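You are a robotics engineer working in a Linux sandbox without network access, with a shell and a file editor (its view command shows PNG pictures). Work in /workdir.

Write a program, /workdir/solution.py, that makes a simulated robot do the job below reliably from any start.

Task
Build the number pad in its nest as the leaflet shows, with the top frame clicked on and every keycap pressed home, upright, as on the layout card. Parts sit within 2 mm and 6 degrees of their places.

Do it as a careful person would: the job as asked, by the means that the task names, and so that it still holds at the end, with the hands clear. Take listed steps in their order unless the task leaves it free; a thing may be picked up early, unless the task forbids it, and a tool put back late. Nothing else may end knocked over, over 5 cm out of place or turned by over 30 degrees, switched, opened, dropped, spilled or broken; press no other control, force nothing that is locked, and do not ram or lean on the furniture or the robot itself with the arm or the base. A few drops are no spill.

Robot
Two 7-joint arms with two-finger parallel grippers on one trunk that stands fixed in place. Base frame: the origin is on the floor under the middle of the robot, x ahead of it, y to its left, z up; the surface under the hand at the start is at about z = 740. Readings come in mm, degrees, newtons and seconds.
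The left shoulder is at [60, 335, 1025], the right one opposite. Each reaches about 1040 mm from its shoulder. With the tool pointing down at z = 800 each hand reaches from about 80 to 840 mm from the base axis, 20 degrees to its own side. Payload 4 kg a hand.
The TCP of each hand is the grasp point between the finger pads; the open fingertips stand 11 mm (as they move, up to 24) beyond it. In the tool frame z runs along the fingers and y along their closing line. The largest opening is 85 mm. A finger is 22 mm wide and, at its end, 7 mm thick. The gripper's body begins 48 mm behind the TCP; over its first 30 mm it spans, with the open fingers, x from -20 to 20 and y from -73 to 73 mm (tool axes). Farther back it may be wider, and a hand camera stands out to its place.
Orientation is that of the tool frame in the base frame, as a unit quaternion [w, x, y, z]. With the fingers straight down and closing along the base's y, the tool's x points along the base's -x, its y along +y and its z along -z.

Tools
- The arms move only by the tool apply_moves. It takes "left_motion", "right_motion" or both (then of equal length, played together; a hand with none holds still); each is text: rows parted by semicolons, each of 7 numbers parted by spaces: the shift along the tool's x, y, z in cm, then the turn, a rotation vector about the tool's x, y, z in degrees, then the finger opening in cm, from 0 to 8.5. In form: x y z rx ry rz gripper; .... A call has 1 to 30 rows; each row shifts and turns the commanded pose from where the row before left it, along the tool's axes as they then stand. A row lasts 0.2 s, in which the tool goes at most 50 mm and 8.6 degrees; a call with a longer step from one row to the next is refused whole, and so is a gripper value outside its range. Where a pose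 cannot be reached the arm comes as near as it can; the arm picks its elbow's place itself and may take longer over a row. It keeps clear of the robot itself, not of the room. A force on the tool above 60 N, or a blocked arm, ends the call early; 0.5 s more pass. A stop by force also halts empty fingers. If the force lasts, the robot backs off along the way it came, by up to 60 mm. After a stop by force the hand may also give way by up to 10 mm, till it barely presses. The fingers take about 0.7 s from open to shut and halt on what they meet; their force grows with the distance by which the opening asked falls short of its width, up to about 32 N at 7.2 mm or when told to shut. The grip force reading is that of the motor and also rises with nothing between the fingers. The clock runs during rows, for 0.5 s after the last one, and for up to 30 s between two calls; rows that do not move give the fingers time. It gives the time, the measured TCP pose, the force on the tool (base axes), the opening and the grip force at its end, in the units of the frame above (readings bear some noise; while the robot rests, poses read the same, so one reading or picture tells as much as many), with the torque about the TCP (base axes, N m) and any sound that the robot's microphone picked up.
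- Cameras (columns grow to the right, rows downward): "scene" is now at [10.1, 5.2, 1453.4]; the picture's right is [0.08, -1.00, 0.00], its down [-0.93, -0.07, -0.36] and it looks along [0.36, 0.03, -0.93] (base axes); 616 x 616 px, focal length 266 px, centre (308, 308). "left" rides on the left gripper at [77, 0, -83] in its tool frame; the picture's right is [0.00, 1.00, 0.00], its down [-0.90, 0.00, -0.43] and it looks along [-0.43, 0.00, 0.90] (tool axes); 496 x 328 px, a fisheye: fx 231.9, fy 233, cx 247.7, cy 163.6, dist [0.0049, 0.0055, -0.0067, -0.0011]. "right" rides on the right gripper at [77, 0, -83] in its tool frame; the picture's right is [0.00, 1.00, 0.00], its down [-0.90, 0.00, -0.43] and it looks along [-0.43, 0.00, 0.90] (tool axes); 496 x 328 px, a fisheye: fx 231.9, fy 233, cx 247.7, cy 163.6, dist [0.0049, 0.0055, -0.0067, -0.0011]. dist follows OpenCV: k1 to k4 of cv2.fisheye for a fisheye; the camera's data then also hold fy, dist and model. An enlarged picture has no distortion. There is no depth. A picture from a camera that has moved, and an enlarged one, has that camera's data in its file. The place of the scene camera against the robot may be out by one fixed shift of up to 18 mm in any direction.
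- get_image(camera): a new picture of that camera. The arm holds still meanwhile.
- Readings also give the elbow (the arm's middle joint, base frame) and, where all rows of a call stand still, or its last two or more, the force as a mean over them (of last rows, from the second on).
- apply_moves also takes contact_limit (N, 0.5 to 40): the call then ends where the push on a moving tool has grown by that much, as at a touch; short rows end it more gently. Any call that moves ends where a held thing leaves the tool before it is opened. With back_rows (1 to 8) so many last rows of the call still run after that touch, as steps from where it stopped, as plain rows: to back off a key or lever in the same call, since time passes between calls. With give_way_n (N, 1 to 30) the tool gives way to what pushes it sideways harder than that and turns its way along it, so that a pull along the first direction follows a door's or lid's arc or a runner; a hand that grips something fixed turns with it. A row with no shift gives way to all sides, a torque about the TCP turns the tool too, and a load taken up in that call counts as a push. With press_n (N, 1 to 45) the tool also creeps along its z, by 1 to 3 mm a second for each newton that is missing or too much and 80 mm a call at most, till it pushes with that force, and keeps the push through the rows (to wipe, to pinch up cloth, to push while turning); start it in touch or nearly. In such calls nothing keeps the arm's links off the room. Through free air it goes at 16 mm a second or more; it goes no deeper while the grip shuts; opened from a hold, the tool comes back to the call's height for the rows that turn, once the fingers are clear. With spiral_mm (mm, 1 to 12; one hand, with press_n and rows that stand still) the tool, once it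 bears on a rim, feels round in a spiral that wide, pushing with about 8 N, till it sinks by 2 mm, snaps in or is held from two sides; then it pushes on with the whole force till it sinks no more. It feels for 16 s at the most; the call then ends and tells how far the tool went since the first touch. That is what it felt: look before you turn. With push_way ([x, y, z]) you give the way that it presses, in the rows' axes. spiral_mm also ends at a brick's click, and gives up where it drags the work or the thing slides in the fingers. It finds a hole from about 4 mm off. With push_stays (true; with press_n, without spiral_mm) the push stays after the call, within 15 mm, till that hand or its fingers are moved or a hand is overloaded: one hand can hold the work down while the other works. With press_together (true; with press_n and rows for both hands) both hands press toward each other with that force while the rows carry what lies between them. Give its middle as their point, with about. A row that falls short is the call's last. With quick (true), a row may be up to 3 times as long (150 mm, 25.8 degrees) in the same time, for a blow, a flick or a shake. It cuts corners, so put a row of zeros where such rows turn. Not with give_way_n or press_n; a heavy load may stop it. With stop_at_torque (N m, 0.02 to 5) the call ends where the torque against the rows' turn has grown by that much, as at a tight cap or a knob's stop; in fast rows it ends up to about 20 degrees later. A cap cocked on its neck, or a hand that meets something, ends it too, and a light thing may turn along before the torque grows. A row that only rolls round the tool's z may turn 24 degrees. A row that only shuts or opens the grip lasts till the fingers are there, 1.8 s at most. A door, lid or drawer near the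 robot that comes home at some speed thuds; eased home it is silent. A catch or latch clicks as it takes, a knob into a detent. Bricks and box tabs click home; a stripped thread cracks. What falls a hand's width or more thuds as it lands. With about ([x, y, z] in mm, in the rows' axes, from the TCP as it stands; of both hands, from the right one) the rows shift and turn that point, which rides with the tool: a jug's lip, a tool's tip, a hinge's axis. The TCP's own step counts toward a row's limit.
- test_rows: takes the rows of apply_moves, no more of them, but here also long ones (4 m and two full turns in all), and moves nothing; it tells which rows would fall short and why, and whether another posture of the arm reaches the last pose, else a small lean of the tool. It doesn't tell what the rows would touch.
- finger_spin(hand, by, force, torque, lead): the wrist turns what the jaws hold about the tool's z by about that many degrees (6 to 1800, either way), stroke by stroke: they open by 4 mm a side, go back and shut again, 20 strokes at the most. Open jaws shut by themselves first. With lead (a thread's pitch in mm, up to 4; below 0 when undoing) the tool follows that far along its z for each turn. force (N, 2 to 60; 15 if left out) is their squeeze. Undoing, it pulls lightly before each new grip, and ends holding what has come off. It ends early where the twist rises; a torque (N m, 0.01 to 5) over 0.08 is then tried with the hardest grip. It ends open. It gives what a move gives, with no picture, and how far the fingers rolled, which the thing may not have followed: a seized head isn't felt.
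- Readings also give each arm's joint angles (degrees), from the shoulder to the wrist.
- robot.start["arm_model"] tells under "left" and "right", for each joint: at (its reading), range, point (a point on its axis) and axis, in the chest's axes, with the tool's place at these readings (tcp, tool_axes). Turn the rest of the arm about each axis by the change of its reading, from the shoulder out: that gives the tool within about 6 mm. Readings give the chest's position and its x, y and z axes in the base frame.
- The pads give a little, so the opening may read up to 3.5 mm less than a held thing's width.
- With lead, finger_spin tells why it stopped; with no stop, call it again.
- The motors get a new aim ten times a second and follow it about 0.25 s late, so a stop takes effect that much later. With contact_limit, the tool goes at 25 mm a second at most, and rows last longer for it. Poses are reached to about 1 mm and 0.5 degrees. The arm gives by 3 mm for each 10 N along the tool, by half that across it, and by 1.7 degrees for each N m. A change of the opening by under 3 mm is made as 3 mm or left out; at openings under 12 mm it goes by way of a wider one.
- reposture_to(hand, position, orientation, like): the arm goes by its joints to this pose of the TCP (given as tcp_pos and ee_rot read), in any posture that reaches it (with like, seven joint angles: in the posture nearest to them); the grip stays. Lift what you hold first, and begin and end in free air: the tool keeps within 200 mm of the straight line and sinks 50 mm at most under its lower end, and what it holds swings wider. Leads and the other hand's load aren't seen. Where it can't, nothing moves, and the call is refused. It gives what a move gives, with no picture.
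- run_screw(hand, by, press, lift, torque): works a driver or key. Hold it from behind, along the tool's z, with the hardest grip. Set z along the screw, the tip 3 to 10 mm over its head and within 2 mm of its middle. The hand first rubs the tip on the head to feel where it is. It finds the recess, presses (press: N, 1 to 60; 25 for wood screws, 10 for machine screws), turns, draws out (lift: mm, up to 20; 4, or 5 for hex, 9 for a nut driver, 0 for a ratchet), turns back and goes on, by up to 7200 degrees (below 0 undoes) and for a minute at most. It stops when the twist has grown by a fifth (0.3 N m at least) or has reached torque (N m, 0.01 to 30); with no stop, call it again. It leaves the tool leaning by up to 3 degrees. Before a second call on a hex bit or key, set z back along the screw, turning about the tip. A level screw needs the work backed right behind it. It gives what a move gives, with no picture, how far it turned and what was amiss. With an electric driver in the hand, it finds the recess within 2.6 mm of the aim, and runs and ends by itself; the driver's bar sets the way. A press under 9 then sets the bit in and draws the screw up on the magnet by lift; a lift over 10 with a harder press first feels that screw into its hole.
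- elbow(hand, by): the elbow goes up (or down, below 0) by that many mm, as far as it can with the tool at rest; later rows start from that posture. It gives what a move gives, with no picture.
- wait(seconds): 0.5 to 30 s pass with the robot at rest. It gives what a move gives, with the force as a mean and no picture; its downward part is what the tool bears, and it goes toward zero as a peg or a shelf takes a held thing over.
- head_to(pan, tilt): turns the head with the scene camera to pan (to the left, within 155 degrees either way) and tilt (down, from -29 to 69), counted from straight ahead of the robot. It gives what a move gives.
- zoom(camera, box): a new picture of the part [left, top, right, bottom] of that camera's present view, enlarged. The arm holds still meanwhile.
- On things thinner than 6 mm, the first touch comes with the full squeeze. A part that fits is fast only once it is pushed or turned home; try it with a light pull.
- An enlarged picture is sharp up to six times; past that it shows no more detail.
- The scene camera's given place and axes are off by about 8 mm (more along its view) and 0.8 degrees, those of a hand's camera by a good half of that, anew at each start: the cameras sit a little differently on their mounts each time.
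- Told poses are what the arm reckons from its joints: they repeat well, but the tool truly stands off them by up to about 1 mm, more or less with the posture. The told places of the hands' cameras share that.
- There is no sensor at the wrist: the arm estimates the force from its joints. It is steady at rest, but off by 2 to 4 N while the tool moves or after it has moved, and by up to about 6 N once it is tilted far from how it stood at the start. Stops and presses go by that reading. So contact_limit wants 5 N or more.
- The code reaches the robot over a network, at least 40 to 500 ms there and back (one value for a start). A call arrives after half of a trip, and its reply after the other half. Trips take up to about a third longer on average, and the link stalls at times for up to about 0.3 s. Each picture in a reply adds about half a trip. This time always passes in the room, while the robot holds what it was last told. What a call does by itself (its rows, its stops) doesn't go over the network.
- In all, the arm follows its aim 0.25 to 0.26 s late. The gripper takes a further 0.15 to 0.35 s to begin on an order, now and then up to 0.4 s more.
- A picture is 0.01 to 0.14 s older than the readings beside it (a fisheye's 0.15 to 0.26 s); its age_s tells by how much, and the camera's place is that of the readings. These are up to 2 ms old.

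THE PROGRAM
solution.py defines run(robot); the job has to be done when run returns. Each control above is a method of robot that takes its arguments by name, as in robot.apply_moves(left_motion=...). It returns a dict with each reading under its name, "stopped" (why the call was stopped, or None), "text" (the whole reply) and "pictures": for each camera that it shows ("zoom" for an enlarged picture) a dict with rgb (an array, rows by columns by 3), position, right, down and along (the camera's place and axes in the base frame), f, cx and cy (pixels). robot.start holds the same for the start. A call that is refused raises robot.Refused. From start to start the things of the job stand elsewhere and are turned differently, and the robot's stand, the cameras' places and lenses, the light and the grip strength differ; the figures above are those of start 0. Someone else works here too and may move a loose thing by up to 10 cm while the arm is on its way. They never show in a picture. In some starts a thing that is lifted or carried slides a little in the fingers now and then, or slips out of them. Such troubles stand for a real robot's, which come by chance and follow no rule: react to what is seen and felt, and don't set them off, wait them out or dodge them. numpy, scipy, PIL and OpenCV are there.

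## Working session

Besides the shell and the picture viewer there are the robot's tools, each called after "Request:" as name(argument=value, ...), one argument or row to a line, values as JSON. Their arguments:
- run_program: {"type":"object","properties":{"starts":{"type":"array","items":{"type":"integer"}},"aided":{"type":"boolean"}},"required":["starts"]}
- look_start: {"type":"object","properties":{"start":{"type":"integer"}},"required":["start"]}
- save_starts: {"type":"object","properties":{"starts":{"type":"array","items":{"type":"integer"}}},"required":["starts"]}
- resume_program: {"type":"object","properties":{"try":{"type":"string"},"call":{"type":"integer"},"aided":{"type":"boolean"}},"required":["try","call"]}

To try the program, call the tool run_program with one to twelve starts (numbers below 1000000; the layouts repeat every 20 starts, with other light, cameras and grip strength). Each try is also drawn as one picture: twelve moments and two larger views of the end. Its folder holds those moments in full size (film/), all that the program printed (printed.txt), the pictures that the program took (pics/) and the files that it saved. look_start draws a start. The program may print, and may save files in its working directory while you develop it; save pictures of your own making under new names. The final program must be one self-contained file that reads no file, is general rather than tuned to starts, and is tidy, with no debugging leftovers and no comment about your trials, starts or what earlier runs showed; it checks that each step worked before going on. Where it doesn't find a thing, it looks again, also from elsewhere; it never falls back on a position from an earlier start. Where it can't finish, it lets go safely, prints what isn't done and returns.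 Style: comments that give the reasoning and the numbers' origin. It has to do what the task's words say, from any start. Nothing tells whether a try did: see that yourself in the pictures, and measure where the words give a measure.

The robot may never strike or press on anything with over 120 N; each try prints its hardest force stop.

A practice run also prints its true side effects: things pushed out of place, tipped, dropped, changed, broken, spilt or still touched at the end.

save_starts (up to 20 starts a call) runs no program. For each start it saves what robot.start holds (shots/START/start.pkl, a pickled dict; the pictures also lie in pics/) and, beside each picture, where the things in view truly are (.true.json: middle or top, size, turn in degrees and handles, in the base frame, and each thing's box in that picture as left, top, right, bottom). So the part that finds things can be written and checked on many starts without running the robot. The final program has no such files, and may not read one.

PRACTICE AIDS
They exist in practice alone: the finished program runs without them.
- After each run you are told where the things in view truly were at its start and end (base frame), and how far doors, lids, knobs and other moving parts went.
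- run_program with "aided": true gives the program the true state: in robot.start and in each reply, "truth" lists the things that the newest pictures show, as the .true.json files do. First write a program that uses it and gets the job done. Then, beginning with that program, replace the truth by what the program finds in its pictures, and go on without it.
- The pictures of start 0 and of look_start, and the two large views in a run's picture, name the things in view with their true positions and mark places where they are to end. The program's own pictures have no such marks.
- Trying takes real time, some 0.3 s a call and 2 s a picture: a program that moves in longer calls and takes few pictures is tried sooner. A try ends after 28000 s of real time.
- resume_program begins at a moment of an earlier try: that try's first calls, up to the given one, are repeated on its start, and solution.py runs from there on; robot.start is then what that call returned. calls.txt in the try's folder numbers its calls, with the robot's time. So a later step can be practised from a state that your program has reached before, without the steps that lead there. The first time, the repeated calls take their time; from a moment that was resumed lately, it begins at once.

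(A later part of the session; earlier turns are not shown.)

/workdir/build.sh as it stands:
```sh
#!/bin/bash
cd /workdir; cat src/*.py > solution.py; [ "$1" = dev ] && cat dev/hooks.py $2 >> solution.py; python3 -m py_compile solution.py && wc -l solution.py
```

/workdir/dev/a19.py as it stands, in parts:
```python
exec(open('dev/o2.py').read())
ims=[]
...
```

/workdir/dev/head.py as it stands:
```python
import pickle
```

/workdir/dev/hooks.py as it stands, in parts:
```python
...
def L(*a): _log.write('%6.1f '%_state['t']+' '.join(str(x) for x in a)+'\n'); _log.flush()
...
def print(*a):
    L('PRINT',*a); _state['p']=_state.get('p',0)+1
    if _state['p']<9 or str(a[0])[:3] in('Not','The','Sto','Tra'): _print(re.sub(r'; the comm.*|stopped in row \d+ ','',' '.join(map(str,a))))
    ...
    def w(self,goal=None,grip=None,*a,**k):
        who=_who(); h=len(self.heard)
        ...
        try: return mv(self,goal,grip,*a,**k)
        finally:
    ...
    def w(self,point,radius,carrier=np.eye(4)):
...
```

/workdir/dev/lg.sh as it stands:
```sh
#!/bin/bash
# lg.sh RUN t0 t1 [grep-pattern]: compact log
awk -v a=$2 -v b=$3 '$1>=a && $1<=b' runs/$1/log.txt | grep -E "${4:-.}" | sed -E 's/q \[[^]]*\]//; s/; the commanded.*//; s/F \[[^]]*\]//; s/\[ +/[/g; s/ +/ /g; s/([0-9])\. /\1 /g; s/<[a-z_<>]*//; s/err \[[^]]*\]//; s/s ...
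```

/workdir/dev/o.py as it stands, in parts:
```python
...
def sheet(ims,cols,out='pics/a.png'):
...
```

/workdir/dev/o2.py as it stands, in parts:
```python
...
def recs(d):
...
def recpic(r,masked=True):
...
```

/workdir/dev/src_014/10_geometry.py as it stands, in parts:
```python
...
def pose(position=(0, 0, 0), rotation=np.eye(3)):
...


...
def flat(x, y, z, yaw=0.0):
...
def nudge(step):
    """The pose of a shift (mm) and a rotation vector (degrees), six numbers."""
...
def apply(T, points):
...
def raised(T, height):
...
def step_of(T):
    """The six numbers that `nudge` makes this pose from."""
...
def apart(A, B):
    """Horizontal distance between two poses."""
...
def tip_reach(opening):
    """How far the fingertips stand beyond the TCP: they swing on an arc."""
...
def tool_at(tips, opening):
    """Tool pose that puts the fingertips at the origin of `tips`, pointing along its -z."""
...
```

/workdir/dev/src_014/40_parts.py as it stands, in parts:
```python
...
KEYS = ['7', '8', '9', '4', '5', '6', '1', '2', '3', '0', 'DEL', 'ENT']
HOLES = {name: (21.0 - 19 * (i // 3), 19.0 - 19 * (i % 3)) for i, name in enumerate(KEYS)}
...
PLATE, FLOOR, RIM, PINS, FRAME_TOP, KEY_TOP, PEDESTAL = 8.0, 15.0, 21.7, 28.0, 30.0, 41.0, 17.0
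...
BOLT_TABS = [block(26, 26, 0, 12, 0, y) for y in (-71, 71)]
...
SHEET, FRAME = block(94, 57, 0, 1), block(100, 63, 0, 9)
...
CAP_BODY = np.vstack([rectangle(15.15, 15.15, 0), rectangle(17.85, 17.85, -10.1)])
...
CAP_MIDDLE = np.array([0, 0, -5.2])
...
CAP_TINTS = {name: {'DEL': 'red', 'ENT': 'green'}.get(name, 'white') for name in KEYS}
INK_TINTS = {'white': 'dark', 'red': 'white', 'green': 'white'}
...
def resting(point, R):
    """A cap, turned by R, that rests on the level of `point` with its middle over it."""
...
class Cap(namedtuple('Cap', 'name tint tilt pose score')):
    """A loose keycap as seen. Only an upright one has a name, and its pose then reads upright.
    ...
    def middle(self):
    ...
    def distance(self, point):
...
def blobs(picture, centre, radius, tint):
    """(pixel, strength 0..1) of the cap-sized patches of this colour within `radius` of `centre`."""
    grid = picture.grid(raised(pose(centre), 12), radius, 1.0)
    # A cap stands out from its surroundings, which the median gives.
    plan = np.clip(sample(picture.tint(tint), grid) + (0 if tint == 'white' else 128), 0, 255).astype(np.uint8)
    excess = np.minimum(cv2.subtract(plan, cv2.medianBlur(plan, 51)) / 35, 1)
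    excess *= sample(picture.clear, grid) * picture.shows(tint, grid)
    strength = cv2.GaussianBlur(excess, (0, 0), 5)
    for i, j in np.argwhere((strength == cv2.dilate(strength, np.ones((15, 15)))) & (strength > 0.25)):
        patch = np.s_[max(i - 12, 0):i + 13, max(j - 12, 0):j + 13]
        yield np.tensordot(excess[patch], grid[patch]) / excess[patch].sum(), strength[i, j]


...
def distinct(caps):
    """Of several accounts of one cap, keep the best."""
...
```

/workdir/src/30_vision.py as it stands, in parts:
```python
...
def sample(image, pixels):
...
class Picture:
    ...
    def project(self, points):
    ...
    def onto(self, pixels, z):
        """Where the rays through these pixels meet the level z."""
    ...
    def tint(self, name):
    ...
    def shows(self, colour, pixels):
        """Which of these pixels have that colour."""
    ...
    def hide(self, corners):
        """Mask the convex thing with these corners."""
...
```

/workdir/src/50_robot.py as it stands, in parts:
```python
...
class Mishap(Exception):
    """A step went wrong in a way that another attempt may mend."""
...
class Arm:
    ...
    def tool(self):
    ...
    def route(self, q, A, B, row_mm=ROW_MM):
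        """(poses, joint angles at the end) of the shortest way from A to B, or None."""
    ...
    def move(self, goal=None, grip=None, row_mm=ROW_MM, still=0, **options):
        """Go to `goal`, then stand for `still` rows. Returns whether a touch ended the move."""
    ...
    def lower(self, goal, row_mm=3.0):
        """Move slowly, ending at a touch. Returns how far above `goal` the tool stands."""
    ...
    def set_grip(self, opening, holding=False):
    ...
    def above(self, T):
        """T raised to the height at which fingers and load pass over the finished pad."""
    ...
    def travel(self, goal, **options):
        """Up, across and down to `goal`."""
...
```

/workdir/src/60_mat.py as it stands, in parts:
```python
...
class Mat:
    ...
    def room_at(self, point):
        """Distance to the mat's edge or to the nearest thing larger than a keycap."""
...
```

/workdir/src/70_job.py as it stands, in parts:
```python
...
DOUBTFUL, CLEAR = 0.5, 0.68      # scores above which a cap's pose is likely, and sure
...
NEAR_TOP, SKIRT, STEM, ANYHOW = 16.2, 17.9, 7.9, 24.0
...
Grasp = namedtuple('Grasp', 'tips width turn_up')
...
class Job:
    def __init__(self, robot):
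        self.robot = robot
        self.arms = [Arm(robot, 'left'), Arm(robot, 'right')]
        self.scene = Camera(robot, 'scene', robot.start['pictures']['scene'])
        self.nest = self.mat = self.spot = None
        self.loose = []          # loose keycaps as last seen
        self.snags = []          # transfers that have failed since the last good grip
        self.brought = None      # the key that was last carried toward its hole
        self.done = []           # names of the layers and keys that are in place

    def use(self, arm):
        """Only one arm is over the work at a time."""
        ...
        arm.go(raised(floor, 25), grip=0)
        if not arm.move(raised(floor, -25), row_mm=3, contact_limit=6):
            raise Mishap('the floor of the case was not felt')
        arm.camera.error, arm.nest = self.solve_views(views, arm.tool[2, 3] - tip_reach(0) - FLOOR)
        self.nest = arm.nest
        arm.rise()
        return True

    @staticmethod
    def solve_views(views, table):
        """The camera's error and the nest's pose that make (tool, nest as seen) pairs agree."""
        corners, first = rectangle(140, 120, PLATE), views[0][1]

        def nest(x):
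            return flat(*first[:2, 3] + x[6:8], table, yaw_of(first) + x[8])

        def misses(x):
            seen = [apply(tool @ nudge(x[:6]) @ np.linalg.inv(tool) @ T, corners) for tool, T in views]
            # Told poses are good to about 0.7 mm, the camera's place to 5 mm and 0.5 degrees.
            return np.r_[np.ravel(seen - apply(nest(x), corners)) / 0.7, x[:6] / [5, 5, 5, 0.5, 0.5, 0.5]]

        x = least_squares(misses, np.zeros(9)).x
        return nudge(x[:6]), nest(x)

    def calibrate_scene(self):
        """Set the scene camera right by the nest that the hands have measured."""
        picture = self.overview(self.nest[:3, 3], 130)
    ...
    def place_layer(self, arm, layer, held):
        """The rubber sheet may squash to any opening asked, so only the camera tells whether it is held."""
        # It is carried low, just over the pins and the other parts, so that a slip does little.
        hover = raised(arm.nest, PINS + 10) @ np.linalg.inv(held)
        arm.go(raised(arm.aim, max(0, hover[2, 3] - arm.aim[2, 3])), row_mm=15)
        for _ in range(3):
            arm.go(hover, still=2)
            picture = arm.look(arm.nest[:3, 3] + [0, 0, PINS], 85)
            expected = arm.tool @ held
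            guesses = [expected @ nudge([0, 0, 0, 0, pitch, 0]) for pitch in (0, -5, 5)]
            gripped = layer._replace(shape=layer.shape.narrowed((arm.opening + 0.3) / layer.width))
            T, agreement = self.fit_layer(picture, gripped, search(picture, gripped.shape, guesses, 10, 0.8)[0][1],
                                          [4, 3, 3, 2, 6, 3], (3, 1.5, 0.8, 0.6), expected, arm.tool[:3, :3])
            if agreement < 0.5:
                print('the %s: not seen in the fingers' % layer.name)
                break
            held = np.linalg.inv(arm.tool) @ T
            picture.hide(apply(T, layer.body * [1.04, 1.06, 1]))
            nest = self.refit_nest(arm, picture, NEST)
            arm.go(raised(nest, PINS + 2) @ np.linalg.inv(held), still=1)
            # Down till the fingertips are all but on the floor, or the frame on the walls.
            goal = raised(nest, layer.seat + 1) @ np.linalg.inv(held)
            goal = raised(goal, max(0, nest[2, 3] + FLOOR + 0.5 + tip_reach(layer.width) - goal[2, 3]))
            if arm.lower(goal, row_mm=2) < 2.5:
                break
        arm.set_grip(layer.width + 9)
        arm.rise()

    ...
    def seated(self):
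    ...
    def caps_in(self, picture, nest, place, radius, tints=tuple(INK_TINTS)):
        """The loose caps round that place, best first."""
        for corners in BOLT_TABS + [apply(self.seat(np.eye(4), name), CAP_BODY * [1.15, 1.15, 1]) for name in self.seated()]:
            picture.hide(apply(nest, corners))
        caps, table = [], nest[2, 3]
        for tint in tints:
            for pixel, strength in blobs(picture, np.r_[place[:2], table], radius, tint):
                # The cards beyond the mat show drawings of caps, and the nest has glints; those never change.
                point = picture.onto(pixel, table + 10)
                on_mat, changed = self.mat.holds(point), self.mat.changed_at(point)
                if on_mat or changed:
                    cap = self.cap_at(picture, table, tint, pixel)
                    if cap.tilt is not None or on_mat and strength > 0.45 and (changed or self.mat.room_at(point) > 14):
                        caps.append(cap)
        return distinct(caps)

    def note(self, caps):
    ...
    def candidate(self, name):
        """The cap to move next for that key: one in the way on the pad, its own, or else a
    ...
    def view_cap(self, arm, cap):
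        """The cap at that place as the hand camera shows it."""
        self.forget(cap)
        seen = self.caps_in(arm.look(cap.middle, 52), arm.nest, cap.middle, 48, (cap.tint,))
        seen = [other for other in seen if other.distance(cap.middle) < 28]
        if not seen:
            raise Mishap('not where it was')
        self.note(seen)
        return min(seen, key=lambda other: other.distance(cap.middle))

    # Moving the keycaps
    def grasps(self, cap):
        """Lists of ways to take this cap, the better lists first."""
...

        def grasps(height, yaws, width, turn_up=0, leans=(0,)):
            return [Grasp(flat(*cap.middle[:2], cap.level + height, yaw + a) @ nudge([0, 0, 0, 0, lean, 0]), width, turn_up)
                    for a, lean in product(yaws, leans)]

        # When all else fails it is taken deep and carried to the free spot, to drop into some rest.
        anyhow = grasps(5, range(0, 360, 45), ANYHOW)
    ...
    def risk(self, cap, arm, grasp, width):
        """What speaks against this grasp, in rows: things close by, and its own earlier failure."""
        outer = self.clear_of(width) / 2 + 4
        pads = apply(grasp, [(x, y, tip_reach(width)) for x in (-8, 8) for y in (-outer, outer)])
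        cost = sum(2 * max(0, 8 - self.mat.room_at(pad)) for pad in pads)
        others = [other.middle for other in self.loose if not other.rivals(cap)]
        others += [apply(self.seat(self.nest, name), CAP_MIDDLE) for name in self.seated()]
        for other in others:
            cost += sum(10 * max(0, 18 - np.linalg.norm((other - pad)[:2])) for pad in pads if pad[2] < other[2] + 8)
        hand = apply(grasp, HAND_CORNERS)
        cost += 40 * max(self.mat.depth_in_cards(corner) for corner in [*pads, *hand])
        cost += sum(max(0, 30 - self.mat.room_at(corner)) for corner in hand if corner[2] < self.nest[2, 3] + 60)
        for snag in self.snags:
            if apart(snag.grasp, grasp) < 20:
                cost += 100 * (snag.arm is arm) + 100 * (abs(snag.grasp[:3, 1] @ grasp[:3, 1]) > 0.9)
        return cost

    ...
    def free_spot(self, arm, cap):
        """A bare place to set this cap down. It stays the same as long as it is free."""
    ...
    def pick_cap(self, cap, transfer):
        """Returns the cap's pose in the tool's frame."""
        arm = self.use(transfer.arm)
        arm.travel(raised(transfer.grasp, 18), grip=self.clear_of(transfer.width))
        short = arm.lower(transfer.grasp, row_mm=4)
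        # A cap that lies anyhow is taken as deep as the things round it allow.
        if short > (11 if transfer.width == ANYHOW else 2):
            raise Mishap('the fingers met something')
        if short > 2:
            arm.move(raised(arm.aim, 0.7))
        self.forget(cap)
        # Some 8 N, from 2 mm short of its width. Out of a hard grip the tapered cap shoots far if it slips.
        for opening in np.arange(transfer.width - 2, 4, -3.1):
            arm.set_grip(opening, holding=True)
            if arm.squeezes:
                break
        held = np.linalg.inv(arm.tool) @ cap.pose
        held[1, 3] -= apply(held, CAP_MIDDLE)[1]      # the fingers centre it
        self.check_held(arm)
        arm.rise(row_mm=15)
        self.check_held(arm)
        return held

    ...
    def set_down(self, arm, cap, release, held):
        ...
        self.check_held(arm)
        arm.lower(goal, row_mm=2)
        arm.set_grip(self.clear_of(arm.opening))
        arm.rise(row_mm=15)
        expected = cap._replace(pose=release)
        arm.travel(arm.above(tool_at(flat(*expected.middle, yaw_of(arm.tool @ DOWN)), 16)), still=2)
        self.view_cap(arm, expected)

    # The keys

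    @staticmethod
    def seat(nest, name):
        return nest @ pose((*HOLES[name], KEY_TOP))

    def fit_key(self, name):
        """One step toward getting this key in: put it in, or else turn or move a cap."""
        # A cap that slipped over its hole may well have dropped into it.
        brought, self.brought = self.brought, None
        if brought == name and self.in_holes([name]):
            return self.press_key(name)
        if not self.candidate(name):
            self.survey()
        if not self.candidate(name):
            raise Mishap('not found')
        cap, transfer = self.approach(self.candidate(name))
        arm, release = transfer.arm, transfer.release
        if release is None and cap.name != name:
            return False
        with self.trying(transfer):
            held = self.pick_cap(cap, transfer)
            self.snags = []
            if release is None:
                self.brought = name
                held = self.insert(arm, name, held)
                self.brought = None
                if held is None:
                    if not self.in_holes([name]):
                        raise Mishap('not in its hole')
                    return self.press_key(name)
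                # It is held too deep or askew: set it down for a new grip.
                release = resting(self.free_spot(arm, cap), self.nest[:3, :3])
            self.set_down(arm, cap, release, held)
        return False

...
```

```bash
cd /workdir; cat dev/o.py | head -60; grep "PIC" runs/018_start42/log.txt | awk '$1>518 && $1<523'
```

```text
import glob,sys,time,json
from PIL import Image
for _f in ['dev/head.py']+sorted(glob.glob('src/*.py')): exec(open(_f).read())
np.set_printoptions(precision=2,suppress=True,linewidth=200)
S10=(10,15,16,18,19,8,5,1)
def data(s): return pickle.load(open(f'runs/010_start{s}/data.pkl','rb'))
def overlay(p,items,crop=None,size=None):
    k=3; im=cv2.resize(p.rgb.astype(np.uint8),None,fx=k,fy=k,interpolation=cv2.INTER_CUBIC)
    im[cv2.resize(p.clear,None,fx=k,fy=k)==0]//=2
    for shape,T in items:
        for tint,pts,px,n in shape.edges(p,T):
            for q,nn in zip(px,n):
                a=(q+.5)*k-.5; cv2.circle(im,tuple(np.round(a).astype(int).tolist()),2,(255,255,0),-1); cv2.line(im,tuple(np.round(a).astype(int).tolist()),tuple(np.round(a+nn*6).astype(int).tolist()),(255,0,255),1)
    if crop is not None:
        c=((p.project(crop[0])+.5)*k).astype(int); h=int(crop[1]*p.scale(crop[0])*k); im=cv2.getRectSubPix(im,(2*h,2*h),tuple(map(float,c)))
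    return im if size is None else cv2.resize(im,(size,size),interpolation=cv2.INTER_AREA)
def sheet(ims,cols,out='pics/a.png'):
    ims=list(ims)
    while len(ims)%cols: ims.append(ims[0]*0)
    Image.fromarray(np.vstack([np.hstack(ims[i:i+cols]) for i in range(0,len(ims),cols)]).astype(np.uint8)).save(out)
def six(T): return np.r_[T[:3,3],rotvec(T)]
from scipy.optimize import least_squares, minimize
PL=Shape(4,[('red',block(139.2,119.2,0,8))])
def solve_cam(views,table):
    corners=rectangle(140,120,8)
    def miss(x):
        N=flat(*(views[0][1][:2,3]+x[6:8]),table,yaw_of(views[0][1])+x[8])
        return np.r_[np.ravel([apply(tool@nudge(x[:6])@np.linalg.inv(tool)@seen,corners)-apply(N,corners) for tool,seen in views])/0.7, x[:6]/[5,5,5,.5,.5,.5]]
    r=least_squares(miss,np.zeros(9)); x=r.x
    return nudge(x[:6]),flat(*(views[0][1][:2,3]+x[6:8]),table,yaw_of(views[0][1])+x[8]),x,r.fun[:-6]*.7
def calib(d):
    out={}
    for h in('left','right'):
        views=[]
        for sh in d['shots']:
            if sh['tag']=='nest' and sh['cam']==h:
                p=Picture(sh['pic']); c=sh['truth']['bottom case']['centre']
                best=[]
                for dz in(-8,0,8):
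                    sc,T=search(p,PL,[flat(c[0],c[1],740+dz,a) for a in(-3,0,3)],20,1.5)[0]; best.append((sc,T))
                T=max(best,key=lambda b:b[0])[1]
                T,q=fit(p,PL,T,[10,10,10,3,3,3],(5,2,1,.6)); views.append((sh['tool'],T))
        out[h]=solve_cam(views,740)
    return out
def pic(sh,cal):
    if sh['cam']=='scene': return Picture(sh['pic'])
    return Picture(sh['pic'],sh['tool']@cal[sh['cam']][0]@np.linalg.inv(sh['tool']))
def cost(p,shape,T,reach=.8):
    m,n=match_edges(p,shape,T,reach); sc=p.scale(T[:3,3])
    e=((p.project(apply(T,m[:,:3]))-m[:,3:5])*m[:,5:]).sum(1)/sc
    return (np.sum(e**2/(e**2+.3**2))+(n-len(m)))/max(n,1)
 519.0 PIC 78 right view_cap<approach<fit_key
 521.2 PIC 79 scene overview<survey<fit_key
 521.2 PIC 80 scene overview<scene_views<survey
 521.2 PIC 81 scene overview<scene_views<survey
 521.2 PIC 82 scene overview<scene_views<survey
 521.2 PIC 83 scene overview<scene_views<survey
 521.2 PIC 84 scene overview<scene_views<survey
 521.2 PIC 85 scene overview<scene_views<survey
```

```bash
cd /workdir; cat > dev/a20.py <<'E'
exec(open('dev/o2.py').read())
ims=[]
for run,n,seated in(('018_start42',80,KEYS[:11]),('018_start57',37,KEYS[:2])):
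    r=recs(run)[n]; p=recpic(r); nest=r['nest'][0]
    print(r['done'],r['point'])
    centre=np.r_[r['point'][:2],nest[2,3]]
    grid=p.grid(raised(pose(centre),12),170,1.0)
    plan=np.clip(sample(p.tint('white'),grid),0,255).astype(np.uint8)
    med=cv2.medianBlur(plan,51)
    ex=np.minimum(cv2.subtract(plan,med)/35,1)*sample(p.clear,grid)*p.shows('white',grid)
    for im in(sample(p.rgb*(0.4+0.6*p.clear[...,None]),grid),np.dstack([med]*3),np.dstack([ex*255]*3)):
        ims.append(cv2.resize(im[::-1,::-1].astype(np.uint8),(500,500)))
    print([(p.onto(px,nest[2,3]+35),s) for px,s in blobs(p,centre,170,'white')])
sheet(ims,3)
E
python3 dev/a20.py
```

```text
['green membrane', 'blue dome sheet', 'top frame', '7', '8', '9', '4', '5', '6', '1', '2', '3', '0', 'DEL'] [349.59  35.02 739.7 ]
[(array([413.44, -98.93, 774.7 ]), np.float64(0.5887053102991758)), (array([442.88, 153.2 , 774.7 ]), np.float64(0.38197224989225004)), (array([468.46, 156.54, 774.7 ]), np.float64(0.5126843360137627)), (array([474.75,  97.1 , 774.7 ]), np.float64(0.42217253818990075)), (array([486.39,  74.59, 774.7 ]), np.float64(0.488585474481305)), (array([495.87, 154.78, 774.7 ]), np.float64(0.5366426930482208))]
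['green membrane', 'blue dome sheet', 'top frame', '7', '8'] [399.89 -54.95 739.9 ]
[(array([413.09, -25.76, 774.9 ]), np.float64(0.9088926232122511)), (array([462.42,  58.99, 774.9 ]), np.float64(0.36081026206825023)), (array([462.48,  93.76, 774.9 ]), np.float64(0.5732218716603812)), (array([508.56, 100.3 , 774.9 ]), np.float64(0.5468848068378982)), (array([519.12,  53.09, 774.9 ]), np.float64(0.27150124578869345)), (array([534.44, -15.  , 774.9 ]), np.float64(0.836650100557303))]
```

View /workdir/pics/a.png

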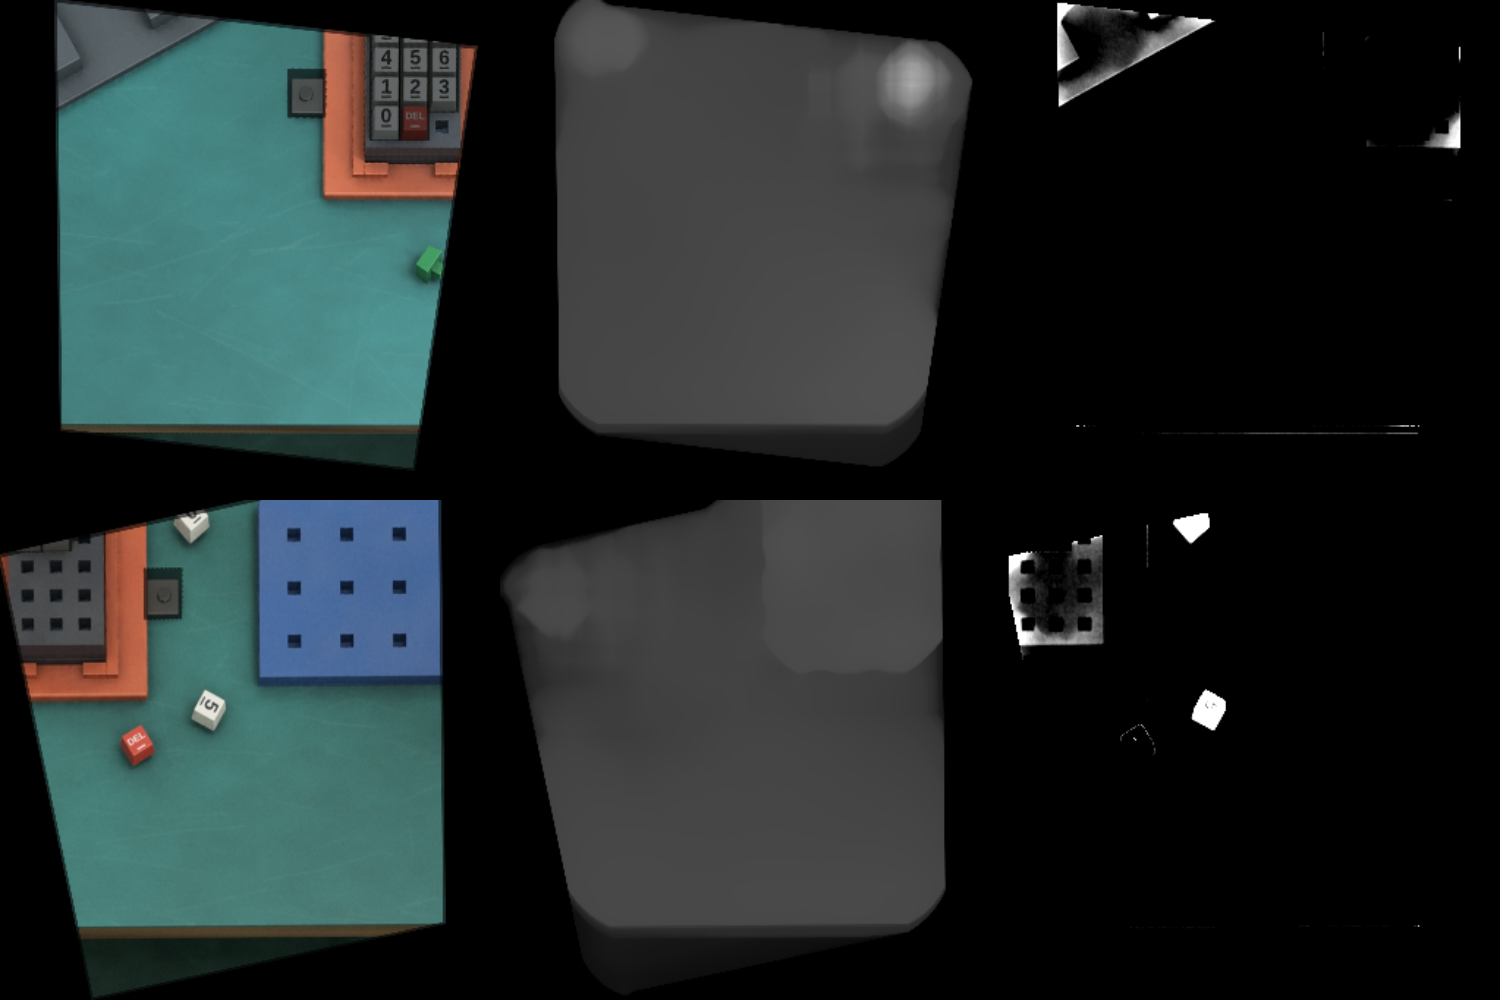

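```bash
cd /workdir; W=200 dev/lg.sh 018_start57 424 545 "CAPS|PRINT|go|lower" | grep -v "CAPS.*4 w 0\|CAPS.*ENT g\|CAPS.*1 w 0\|not where" | cut -c1-180 | tail -42
```

```text
 424.4 r go [499.4 97.7 825.2] yaw -45  open 36.0/0N 
 424.4 CAPS 0.0s 
 428.2 CAPS 1.1s 9 w 0 1.22 [397.9 -84.8 -0 ]; 5 w 0 1.21 [427.4 -27 -0 ]; DEL r 0 1.15 [403.6 21.8 -0 ]; None w 180 0.62 [560.2 -15.4 0 ]; None w None 0.03 [499.9 97.4 29.8]
 428.2 CAPS 0.7s 6 w 0 1.22 [599.1 47.5 0 ]; 0 w 0 1.21 [556.5 -15.3 0 ]; 2 w 0 1.19 [613.2 -140.8 0 ]
 438.0 l go [499.7 98.3 824.9] yaw 46  open 36.4/0N 
 438.0 CAPS 0.1s 
 441.2 CAPS 1.0s 9 w 0 1.22 [397.9 -84.8 -0 ]; 5 w 0 1.21 [427.4 -27 -0 ]; DEL r 0 1.15 [403.6 21.8 -0 ]; None w 180 0.63 [560.2 -15.4 0 ]; None w None 0.04 [499.8 97.3 30 ]
 441.2 CAPS 0.6s 6 w 0 1.22 [599.1 47.5 0 ]; 0 w 0 1.20 [556.5 -15.2 -0 ]; 2 w 0 1.19 [613.2 -140.8 0 ]
 450.8 r go [499.2 98.1 825.2] yaw 0  open 36.0/0N 
 450.8 CAPS 0.1s 
 455.4 CAPS 0.9s 9 w 0 1.22 [397.9 -84.8 -0 ]; 5 w 0 1.21 [427.4 -27 -0 ]; DEL r 0 1.15 [403.6 21.8 -0 ]; None w 180 0.63 [560.2 -15.4 0 ]; None w None 0.04 [499.8 97.4 30.1]
 455.4 CAPS 0.6s 6 w 0 1.22 [599 47.5 0 ]; 0 w 0 1.20 [556.5 -15.3 -0 ]; 2 w 0 1.19 [613.2 -140.8 0 ]
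 466.1 r go [499.5 97 825.6] yaw -45  open 36.0/0N 
 466.1 CAPS 0.0s 
 469.8 CAPS 1.0s 9 w 0 1.22 [397.9 -84.8 -0 ]; 5 w 0 1.21 [427.4 -27 -0 ]; DEL r 0 1.15 [403.6 21.8 -0 ]; None w 180 0.63 [560.2 -15.4 0 ]; None w None 0.03 [499.8 97.4 30.1]
 469.8 CAPS 0.6s 6 w 0 1.22 [599 47.5 0 ]; 0 w 0 1.20 [556.5 -15.2 0 ]; 2 w 0 1.19 [613.2 -140.8 0 ]
 478.6 l go [500.1 97.2 825.7] yaw 90  open 36.4/0N 
 478.6 CAPS 0.1s 
 481.9 CAPS 1.0s 9 w 0 1.22 [397.9 -84.8 -0 ]; 5 w 0 1.21 [427.4 -27 -0 ]; DEL r 0 1.15 [403.6 21.8 -0 ]; None w 180 0.63 [560.2 -15.4 0 ]; None w None 0.05 [499.8 97.3 30.1]
 481.9 CAPS 0.6s 6 w 0 1.22 [599 47.5 0 ]; 0 w 0 1.20 [556.5 -15.3 -0 ]; 2 w 0 1.19 [613.2 -140.8 0 ]
 490.7 r go [399.2 -85 824.6] yaw -95  open 29.9/0N 
 490.7 CAPS 0.1s 9 w 0 1.17 [397.4 -85 -0 ]
 492.4 r go [397.4 -84.7 795.8] yaw -96  open 29.9/0N 
 494.2 r lower [397.5 -84.8 777.7] yaw -96  open 29.9/0N 
 504.5 r go [530.3 55.8 815.6] yaw 89  open 13.9/0N 
 504.5 PRINT key 9: the cap is not in the fingers
 505.4 r rise [530.4 55.7 826.1] yaw 89  open 13.9/0N 
 506.6 r go [530.6 56.2 835.3] yaw 90  open 0.0/27N 
 511.2 CAPS 0.9s 5 w 0 1.22 [427.4 -27 -0 ]; DEL r 0 1.15 [403.6 21.8 -0 ]; None w 180 0.89 [487.6 -30 -0 ]; None w None 0.05 [499.8 97.4 30 ]; None w None 0.00 [559.4 -29.8 0 ]
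 511.2 CAPS 0.9s 6 w 0 1.22 [599 47.5 0 ]; 2 w 0 1.19 [613.2 -140.8 0 ]; None w 97 0.92 [569.7 -30.1 -0 ]; None w 180 0.90 [487.6 -30.1 -0 ]
 511.2 CAPS 0.3s None w 180 0.61 [617.9 -142.3 -0 ]
 520.7 l go [499.5 96.8 825.6] yaw 1  open 36.4/0N 
 520.7 CAPS 0.1s 
 523.9 CAPS 0.9s 5 w 0 1.22 [427.4 -27 -0 ]; DEL r 0 1.15 [403.6 21.8 -0 ]; None w 180 0.89 [487.6 -30 -0 ]; None w None 0.05 [499.8 97.4 30 ]; None w None 0.00 [559.4 -29.8 0 ]
 523.9 CAPS 0.9s 6 w 0 1.22 [599 47.5 0 ]; 2 w 0 1.19 [613.2 -140.8 -0 ]; None w 97 0.92 [569.7 -30.1 -0 ]; None w 180 0.90 [487.6 -30.1 -0 ]
 523.9 CAPS 0.2s None w 180 0.61 [617.8 -142.3 -0 ]
 535.9 r go [499.4 97.5 825.5] yaw 135  open 36.0/0N 
 535.9 CAPS 0.0s 
 535.9 PRINT Stopped: gave up on key 9
 541.6 PRINT Not done: 9, 4, 5, 6, 1, 2, 3, 0, DEL, ENT
```

```bash
cd /workdir; cat > dev/a21.py <<'E'
exec(open('dev/o2.py').read())
import os
for d in sorted(os.listdir('runs')):
    if d[:3] not in('014','016','018'): continue
    R=recs(d); out={k:[] for k in('cs','ch','fs','fh','gs','gh')}
    for r in R:
        if not('view_cap' in r['who'] or 'scene_views<survey' in r['who']) or r['file'] is None: continue
        p=recpic(r); w=p.tint('white'); g=np.median(w[p.clear>0]); k='s' if r['cam']=='scene' else 'h'
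        out['g'+k].append(g)
        for f in r['fits']:
            if f[1] and f[1][0][0]=='white' and f[5]>0.8:
                px=p.grid(pose(apply(f[3],CAP_MIDDLE)),6,1); v=sample(w,px)[sample(p.clear,px)>0]
                if len(v)>60: out['c'+k].append((np.percentile(v,30)/g,np.percentile(v,70)/g))
        nest=r['nest'][0]; pts=np.array([(x,y,30) for x in(-47,-26.5,-7.5,11.5,33) for y in(-28,-9.5,9.5,28)])
        px=p.project(apply(nest,pts))[None]; ok=sample(p.clear,px)[0]>0
        if ok.sum()>3: out['f'+k].append(np.percentile(sample(w,px)[0][ok],70)/g)
    s=d[4:]
    for k in 'sh':
        c=np.array(out['c'+k]); s+=' | %s g %3.0f-%3.0f cap30 min %.2f cap70 min %.2f med %.2f frame max %.2f'%(k,min(out['g'+k]),max(out['g'+k]),c[:,0].min(),c[:,1].min(),np.median(c[:,1]),max(out['f'+k] or [0]))
    print(s)
E
python3 dev/a21.py
```

```text
start26 | s g  78- 89 cap30 min 1.98 cap70 min 2.82 med 2.96 frame max 1.15 | h g  65- 93 cap30 min 1.70 cap70 min 2.34 med 2.81 frame max 0.00
start30 | s g  71- 95 cap30 min 1.94 cap70 min 2.57 med 3.10 frame max 1.22 | h g  51- 88 cap30 min 2.04 cap70 min 2.29 med 3.22 frame max 0.00
start35 | s g  57- 66 cap30 min 2.05 cap70 min 2.99 med 3.39 frame max 1.21 | h g  47- 68 cap30 min 1.84 cap70 min 2.31 med 3.22 frame max 0.00
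start44 | s g  70- 86 cap30 min 1.73 cap70 min 2.46 med 3.04 frame max 1.19 | h g  52- 76 cap30 min 1.93 cap70 min 2.81 med 3.23 frame max 0.00
start45 | s g  76- 88 cap30 min 1.76 cap70 min 2.73 med 3.01 frame max 1.18 | h g  65- 93 cap30 min 1.63 cap70 min 2.38 med 2.76 frame max 0.00
start48 | s g  81- 91 cap30 min 2.06 cap70 min 2.77 med 3.00 frame max 1.18 | h g  64- 92 cap30 min 1.60 cap70 min 2.11 med 2.89 frame max 0.00
start56 | s g  73- 93 cap30 min 1.66 cap70 min 2.52 med 2.78 frame max 1.20 | h g  47- 82 cap30 min 1.63 cap70 min 2.02 med 3.13 frame max 0.00
start42 | s g  69- 81 cap30 min 2.05 cap70 min 2.98 med 3.23 frame max 1.75 | h g  53- 90 cap30 min 1.49 cap70 min 2.19 med 2.76 frame max 2.23
start49 | s g  61- 87 cap30 min 1.49 cap70 min 2.13 med 3.14 frame max 1.16 | h g  54- 87 cap30 min 1.92 cap70 min 2.64 med 3.20 frame max 0.00
start52 | s g  65- 72 cap30 min 1.85 cap70 min 2.95 med 3.27 frame max 1.18 | h g  62- 86 cap30 min 2.00 cap70 min 2.78 med 2.84 frame max 0.00
start53 | s g  65- 75 cap30 min 2.09 cap70 min 2.99 med 3.37 frame max 1.18 | h g  58- 88 cap30 min 1.73 cap70 min 2.56 med 3.21 frame max 0.00
start54 | s g  73- 85 cap30 min 1.93 cap70 min 2.73 med 3.12 frame max 1.20 | h g  61- 98 cap30 min 1.69 cap70 min 2.49 med 2.94 frame max 0.00
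start57 | s g  61- 72 cap30 min 1.99 cap70 min 2.57 med 3.23 frame max 1.24 | h g  56- 79 cap30 min 1.94 cap70 min 2.98 med 3.17 frame max 1.44
```

```bash
cd /workdir; for d in runs/01[4568]_start*; do grep -B4 "PRINT.*cap is not in\|PRINT.*not in its hole\|PRINT.*not seen" $d/log.txt | grep -E "left the tool|PRINT" | sed -E 's/q \[[^]]*\]//; s/; the commanded.*//; s/F \[[^]]*\]//; s/\[ +/[/g; s/ +/ /g; s/err \[[^]]*\]//' | cut -c1-170 | sed "s/^/${d:5:3}_${d:14} /"; done; echo; grep -h "left the tool" runs/01[4568]_start*/log.txt | awk '{print $3}' | sort | uniq -c
```

```text
014_35  258.9 PRINT key 4: the cap is not in the fingers
016_48  150.2 PRINT key 7: the cap is not in the fingers
016_48  196.8 PRINT key 7: the cap is not in the fingers
016_48  235.9 PRINT key 7: the cap is not in the fingers
016_48  490.2 PRINT key 1: the cap is not in the fingers
016_56  582.0 PRINT key 1: the cap is not in the fingers
018_42  271.9 PRINT key 6: the cap is not in the fingers
018_49  92.6 PRINT the blue dome sheet: not seen in the fingers
018_57  196.0 PRINT key 9: the cap is not in the fingers
018_57  504.5 PRINT key 9: the cap is not in the fingers

      2 travel<insert<fit_key
      1 travel<set_down<fit_key
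```

```bash
cd /workdir; cat > dev/slips2.py <<'E'
import glob,re,sys
for d in sorted(glob.glob('runs/*_start*')):
    if d[5:8] not in sys.argv[1:]: continue
    prev=None; t0=None
    for l in open(d+'/log.txt'):
        m=re.match(r'\s*([\d.]+)\s+([lr]) (\S+) \[([^]]*)\].*open ([\d.]+)/(\d+)N',l)
        if not m: continue
        t,who,pos,op,f=float(m[1]),m[3],m[4],float(m[5]),int(m[6])
        if 'set_grip<pick_cap' in who: t0=t
        if prev and prev[3]>=2 and f==0 and 'set_grip' not in who and op<25 and t0:
            print(d[5:],'%.0f'%t,'since grip %.1f..%.1f'%(prev[0]-t0,t-t0),who,prev[2].split(),pos.split())
        prev=(t,who,pos,f)
E
python3 dev/slips2.py 014 015 016 018
```

```text
015_start44 129 since grip 1.6..3.0 travel<insert<fit_key ['537.7', '-22.9', '827.'] ['514.3', '1.9', '827.4']
015_start48 173 since grip 1.6..4.0 travel<insert<fit_key ['356.9', '-109.3', '827.'] ['473.3', '-52.2', '826.5']
015_start56 162 since grip 1.6..3.2 travel<set_down<fit_key ['257.', '-273.6', '826.3'] ['378.3', '-132.6', '825.1']
016_start48 150 since grip 0.0..1.5 rise<pick_cap<fit_key ['382.1', '11.6', '777.9'] ['381.9', '11.3', '827.']
016_start48 196 since grip 1.5..5.6 move<travel<set_down ['381.5', '11.3', '826.'] ['381.2', '29.4', '826.4']
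016_start48 236 since grip 0.0..2.1 move<rise<pick_cap ['381.3', '10.2', '776.'] ['381.8', '10.5', '826.1']
016_start48 489 since grip 1.5..4.7 move<travel<insert ['359.1', '-154.', '826.7'] ['493.9', '-5.7', '826.2']
016_start56 582 since grip 0.0..2.6 move<rise<pick_cap ['514.', '26.1', '776.2'] ['514.2', '25.7', '825.7']
018_start42 271 since grip 1.6..5.2 move<travel<insert ['311.6', '-262.', '826.6'] ['461.1', '-92.9', '825.8']
018_start57 196 since grip 0.0..2.4 move<rise<pick_cap ['622.3', '-2.', '778.2'] ['622.7', '-1.7', '826.7']
018_start57 503 since grip 1.8..7.7 move<travel<insert ['397.6', '-85.1', '825.9'] ['531.1', '55.9', '826.6']
```

```bash
cd /workdir; for d in runs/01[678]_start*; do echo -n "${d:5}: "; awk '/PIC.*place_layer/{f=1; next} f&&/FIT/{printf "%s(%s) ", $4, o; f=0} /open/{match($0,/open [0-9.]+\/[0-9]+N/); o=substr($0,RSTART+5,RLENGTH-5)}' $d/log.txt; echo; done | cut -c1-200
```

```text
016_start44: 0.90(56.8/8N) 1.00(56.8/6N) 0.91(62.8/27N) 
016_start45: 0.91(56.8/6N) 0.99(56.8/6N) 0.97(62.7/28N) 
016_start48: 0.91(56.7/6N) 1.00(56.7/7N) 0.92(62.9/28N) 
016_start56: 0.91(56.8/10N) 0.80(53.2/2N) 0.91(55.2/0N) 0.90(62.8/36N) 
017_start36: 
017_start48: 
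017_start56: 
018_start42: 0.90(56.7/6N) 1.00(56.7/7N) 0.94(63.2/28N) 
018_start49: 0.90(57.0/6N) 0.55(54.4/0N) 0.45(54.4/0N) 0.94(62.7/26N) 
018_start52: 0.90(57.1/8N) 0.99(56.8/6N) 0.92(63.2/32N) 
018_start53: 0.89(56.8/7N) 1.00(56.8/8N) 0.90(63.2/33N) 
018_start54: 0.91(56.9/5N) 0.99(56.9/6N) 0.93(63.2/27N) 
018_start57: 0.91(56.8/6N) 0.99(56.8/7N) 0.95(62.9/33N) 
```

```bash
cd /workdir; cp -r src dev/src_018; python3 - <<'E'
import re
def sub(f,a,b):
    s=open(f).read(); assert s.count(a)==1,(f,a,s.count(a)); open(f,'w').write(s.replace(a,b))
P='src/40_parts.py'; J='src/70_job.py'
sub(P,'''    # A cap stands out from its surroundings, which the median gives.
    plan = np.clip(sample(picture.tint(tint), grid) + (0 if tint == 'white' else 128), 0, 255).astype(np.uint8)
    excess = np.minimum(cv2.subtract(plan, cv2.medianBlur(plan, 51)) / 35, 1)
    excess *= sample(picture.clear, grid) * picture.shows(tint, grid)
    strength = cv2.GaussianBlur(excess, (0, 0), 5)
''','''    plan = np.clip(sample(picture.tint(tint) * picture.clear, grid), 0, 255) * picture.shows(tint, grid)
    # A cap stands out from its surroundings, which the median gives.
    around = cv2.medianBlur(plan.astype(np.uint8), 51)
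    if tint == 'white':
        # It is twice as bright as the picture at large, or more; the grey frame 1.4 times at most.
        excess = np.clip((plan / np.maximum(around, np.median(picture.tint(tint)) + 1) - 1.35) / 0.5, 0, 1)
    else:
        excess = np.clip((plan - around) / 35, 0, 1)
    strength = cv2.GaussianBlur(excess, (0, 0), 5)
''')
sub(J,'''        self.snags = []          # transfers that have failed since the last good grip
''','''        self.snags = []          # transfers that have failed since the last good grip
        self.phantoms = []       # places where a closer look has shown an unclear cap to be none
''')
sub(J,'if agreement < 0.5:\n                print','if agreement < 0.65:\n                print')
sub(J,'''                        caps.append(cap)
        return distinct(caps)
''','''                        caps.append(cap)
        return distinct(cap for cap in caps if cap.score > CLEAR or all(cap.distance(p) > 20 for p in self.phantoms))
''')
sub(J,'''        if not seen:
            raise Mishap('not where it was')
''','''        if not seen:
            if cap.score < CLEAR:
                self.phantoms.append(cap.middle)
            raise Mishap('not where it was')
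''')
sub(J,'''        def grasps(height, yaws, width, turn_up=0, leans=(0,)):
            return [Grasp(flat(*cap.middle[:2], cap.level + height, yaw + a) @ nudge([0, 0, 0, 0, lean, 0]), width, turn_up)
                    for a, lean in product(yaws, leans)]
''','''        def grasps(height, yaws, width, turn_up=0, leans=(0,)):
            # A finger is wider than a cap. Set off its middle, it passes what the cap lies against.
            return [Grasp(flat(*cap.middle[:2], cap.level + height, yaw + a) @ nudge([aside, 0, 0, 0, lean, 0]), width, turn_up)
                    for aside, a, lean in product((0, -5, 5) if turn_up == 0 else (0,), yaws, leans)]
''')
sub(J,'''        cost = sum(2 * max(0, 8 - self.mat.room_at(pad)) for pad in pads)
''','''        cost = 6 * cap.distance(pads.mean(0)) + sum(2 * max(0, 8 - self.mat.room_at(pad)) for pad in pads)
        # The case is the one wall that a cap may lie against.
        fingers = apply(np.linalg.inv(self.nest) @ grasp, [(x, y, tip_reach(width)) for x in (-11, 0, 11)
                                                           for y in (-outer - 7, 4 - outer, outer - 4, outer + 7)])
        cost += 200 * max(0, (FRAME[4] + [1, 1, FRAME_TOP - 9] - np.abs(fingers)).min(1).max())
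''')
sub(J,'''        # Some 8 N, from 2 mm short of its width. Out of a hard grip the tapered cap shoots far if it slips.
        for opening in np.arange(transfer.width - 2, 4, -3.1):
            arm.set_grip(opening, holding=True)
            if arm.squeezes:
                break
        held =''','''        self.grip_cap(arm, transfer.width)
        held =''')
sub(J,'''    @staticmethod
    def check_held(arm):''','''    @staticmethod
    def grip_cap(arm, width):
        """Some 8 N, from 2 mm short of its width. Out of a hard grip the tapered cap shoots far if it slips."""
        for opening in np.arange(width - 2, 4, -3.1):
            arm.set_grip(opening)
            if arm.squeezes:
                arm.holding = True
                break

    @staticmethod
    def check_held(arm):''')
sub(J,'''    # The keys

''','''    def comb_keys(self, tint):
        """A cap that lies on the seated keys doesn't show against them: feel for it, row by row."""
        arm = self.use(self.arms[int(self.nest[1, 3] < 0)])
        for name in self.seated()[::3]:
            row = arm.nest @ pose((HOLES[name][0], 0, KEY_TOP))
            grasp = tool_at(raised(row, 2.5), ANYHOW)
            arm.travel(raised(grasp, 16), grip=80)
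            arm.lower(grasp, row_mm=4)
            self.grip_cap(arm, ANYHOW)
            if arm.holding:
                cap = Cap(None, tint, None, resting(row[:3, 3], row[:3, :3]), 0.0)
                release = resting(self.free_spot(arm, cap), row[:3, :3])
                self.set_down(arm, cap, release, np.linalg.inv(arm.tool) @ cap.pose)
                return True
        return False

    # The keys

''')
sub(J,'''        if not self.candidate(name):
            raise Mishap('not found')
''','''        if not self.candidate(name):
            self.phantoms = []
            if not self.comb_keys(CAP_TINTS[name]):
                raise Mishap('not found')
            return False
''')
E
cat > dev/a22.py <<'E'
# re-detect blobs on recorded pictures: compare with the recorded good caps
exec(open('dev/o2.py').read())
import os
miss=0;n=0;extra=[]
for d in sorted(os.listdir('runs')):
    if d[:3] not in sys.argv[1:]: continue
    for r in recs(d):
        if not('view_cap' in r['who'] or 'scene_views<survey' in r['who']) or r['file'] is None: continue
        if r['n']>100: continue
        p=recpic(r); nest=r['nest'][0]; c=np.r_[r['point'][:2],nest[2,3]]
        if 'clear' not in r:
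            for corners in BOLT_TABS+[CAP_BODY*[1.15,1.15,1]+(*HOLES[k],KEY_TOP) for k in r['done'] if k in KEYS]: p.hide(apply(nest,corners))
        rad=170 if r['cam']=='scene' else 48
        B=[(t,px,s) for t in INK_TINTS for px,s in blobs(p,c,rad,t)]
        used=set()
        for f in r['fits']:
            if f[5]>0.8:
                m=apply(f[3],CAP_MIDDLE); n+=1
                dd=[(np.linalg.norm(p.onto(px,m[2])-m),s,i) for i,(t,px,s) in enumerate(B) if t==f[1][0][0]]
                if not dd or min(dd)[0]>5 or min(dd)[1]<0.5: miss+=1; print(d,r['n'],f[1][0][0],m.round(),'%.2f'%f[5],np.array(min(dd)[:2]) if dd else None)
                if dd and min(dd)[0]<8: used.add(min(dd)[2])
        for i,(t,px,s) in enumerate(B):
            q=apply(np.linalg.inv(nest),p.onto(px,nest[2,3]+30))
            if i not in used and s>0.35 and (np.abs(q[:2])<[75,65]).all(): extra.append((d,r['n'],t,q.round(),round(s,2)))
print(miss,n,len(extra)); print(*extra[:30],sep='\n')
E
python3 dev/a22.py 016 018
```

```text
016_start45 26 red [ 664. -321.  753.] 1.10 [5.44 0.7 ]
016_start48 59 white [381.  12. 746.] 0.91 [6.26 0.88]
016_start56 28 white [ 473. -169.  753.] 1.19 [5.83 0.44]
016_start56 30 white [ 250. -270.  752.] 1.16 [6.92 0.49]
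018_start42 54 white [435.  45. 745.] 0.91 [6.87 0.65]
018_start53 22 red [447.  69. 752.] 1.16 [6.29 0.34]
018_start54 35 white [563.  -5. 752.] 1.13 [5.62 0.64]
018_start57 33 white [598.  47. 752.] 1.18 [6.03 0.81]
8 517 0
```

```bash
cd /workdir; cat > dev/e8.py <<'E'
# chaos test: drop caps on the last stretch to their holes
import random
_state['limit']=1700
def _chaos():
    ins=Job.insert; dropped=Counter()
    def w(self,arm,name,held):
        rnd=random.Random(int(abs(arm.tool[0,3]*1000)))
        if not dropped[name] and (name not in('7','8') or rnd.random()<.3):
            dropped[name]+=1
            goal=arm.above(raised(self.seat(arm.nest,name),14.5)@np.linalg.inv(held))
            path=arm.route(arm.joints,arm.aim,goal)[0]
            D=rnd.uniform(15,110); k=next(i for i,T in enumerate(path) if apart(T,goal)<D)
            steps=[step_of(np.linalg.inv(A)@B) for A,B in zip([arm.aim]+path,path)]
            rows=[' '.join('%.4f'%v for v in(*s[:3]/10,*s[3:],(arm.grip if i<k else 24)/10)) for i,s in enumerate(steps)]
            L('CHAOS',name,'D %.0f'%D,'row',k,len(rows),apply(np.linalg.inv(arm.nest),path[k][:3,3]))
            for f in range(0,len(rows),30):
                arm.readings=self.robot.apply_moves(**{arm.side+'_motion':';'.join(rows[f:f+30])})
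            arm.aim=arm.tool; arm.move(still=2)
        return ins(self,arm,name,held)
    Job.insert=w
    ck=Job.comb_keys
    def w2(self,tint):
        r=ck(self,tint); L('COMB',r); return r
    Job.comb_keys=w2
    at=Job.attempt
    def w3(self,what,step,tries): return at(self,what,step,min(tries,16))
    Job.attempt=w3
_chaos()
E
./build.sh dev dev/e8.py
```

```text
1617 solution.py
```

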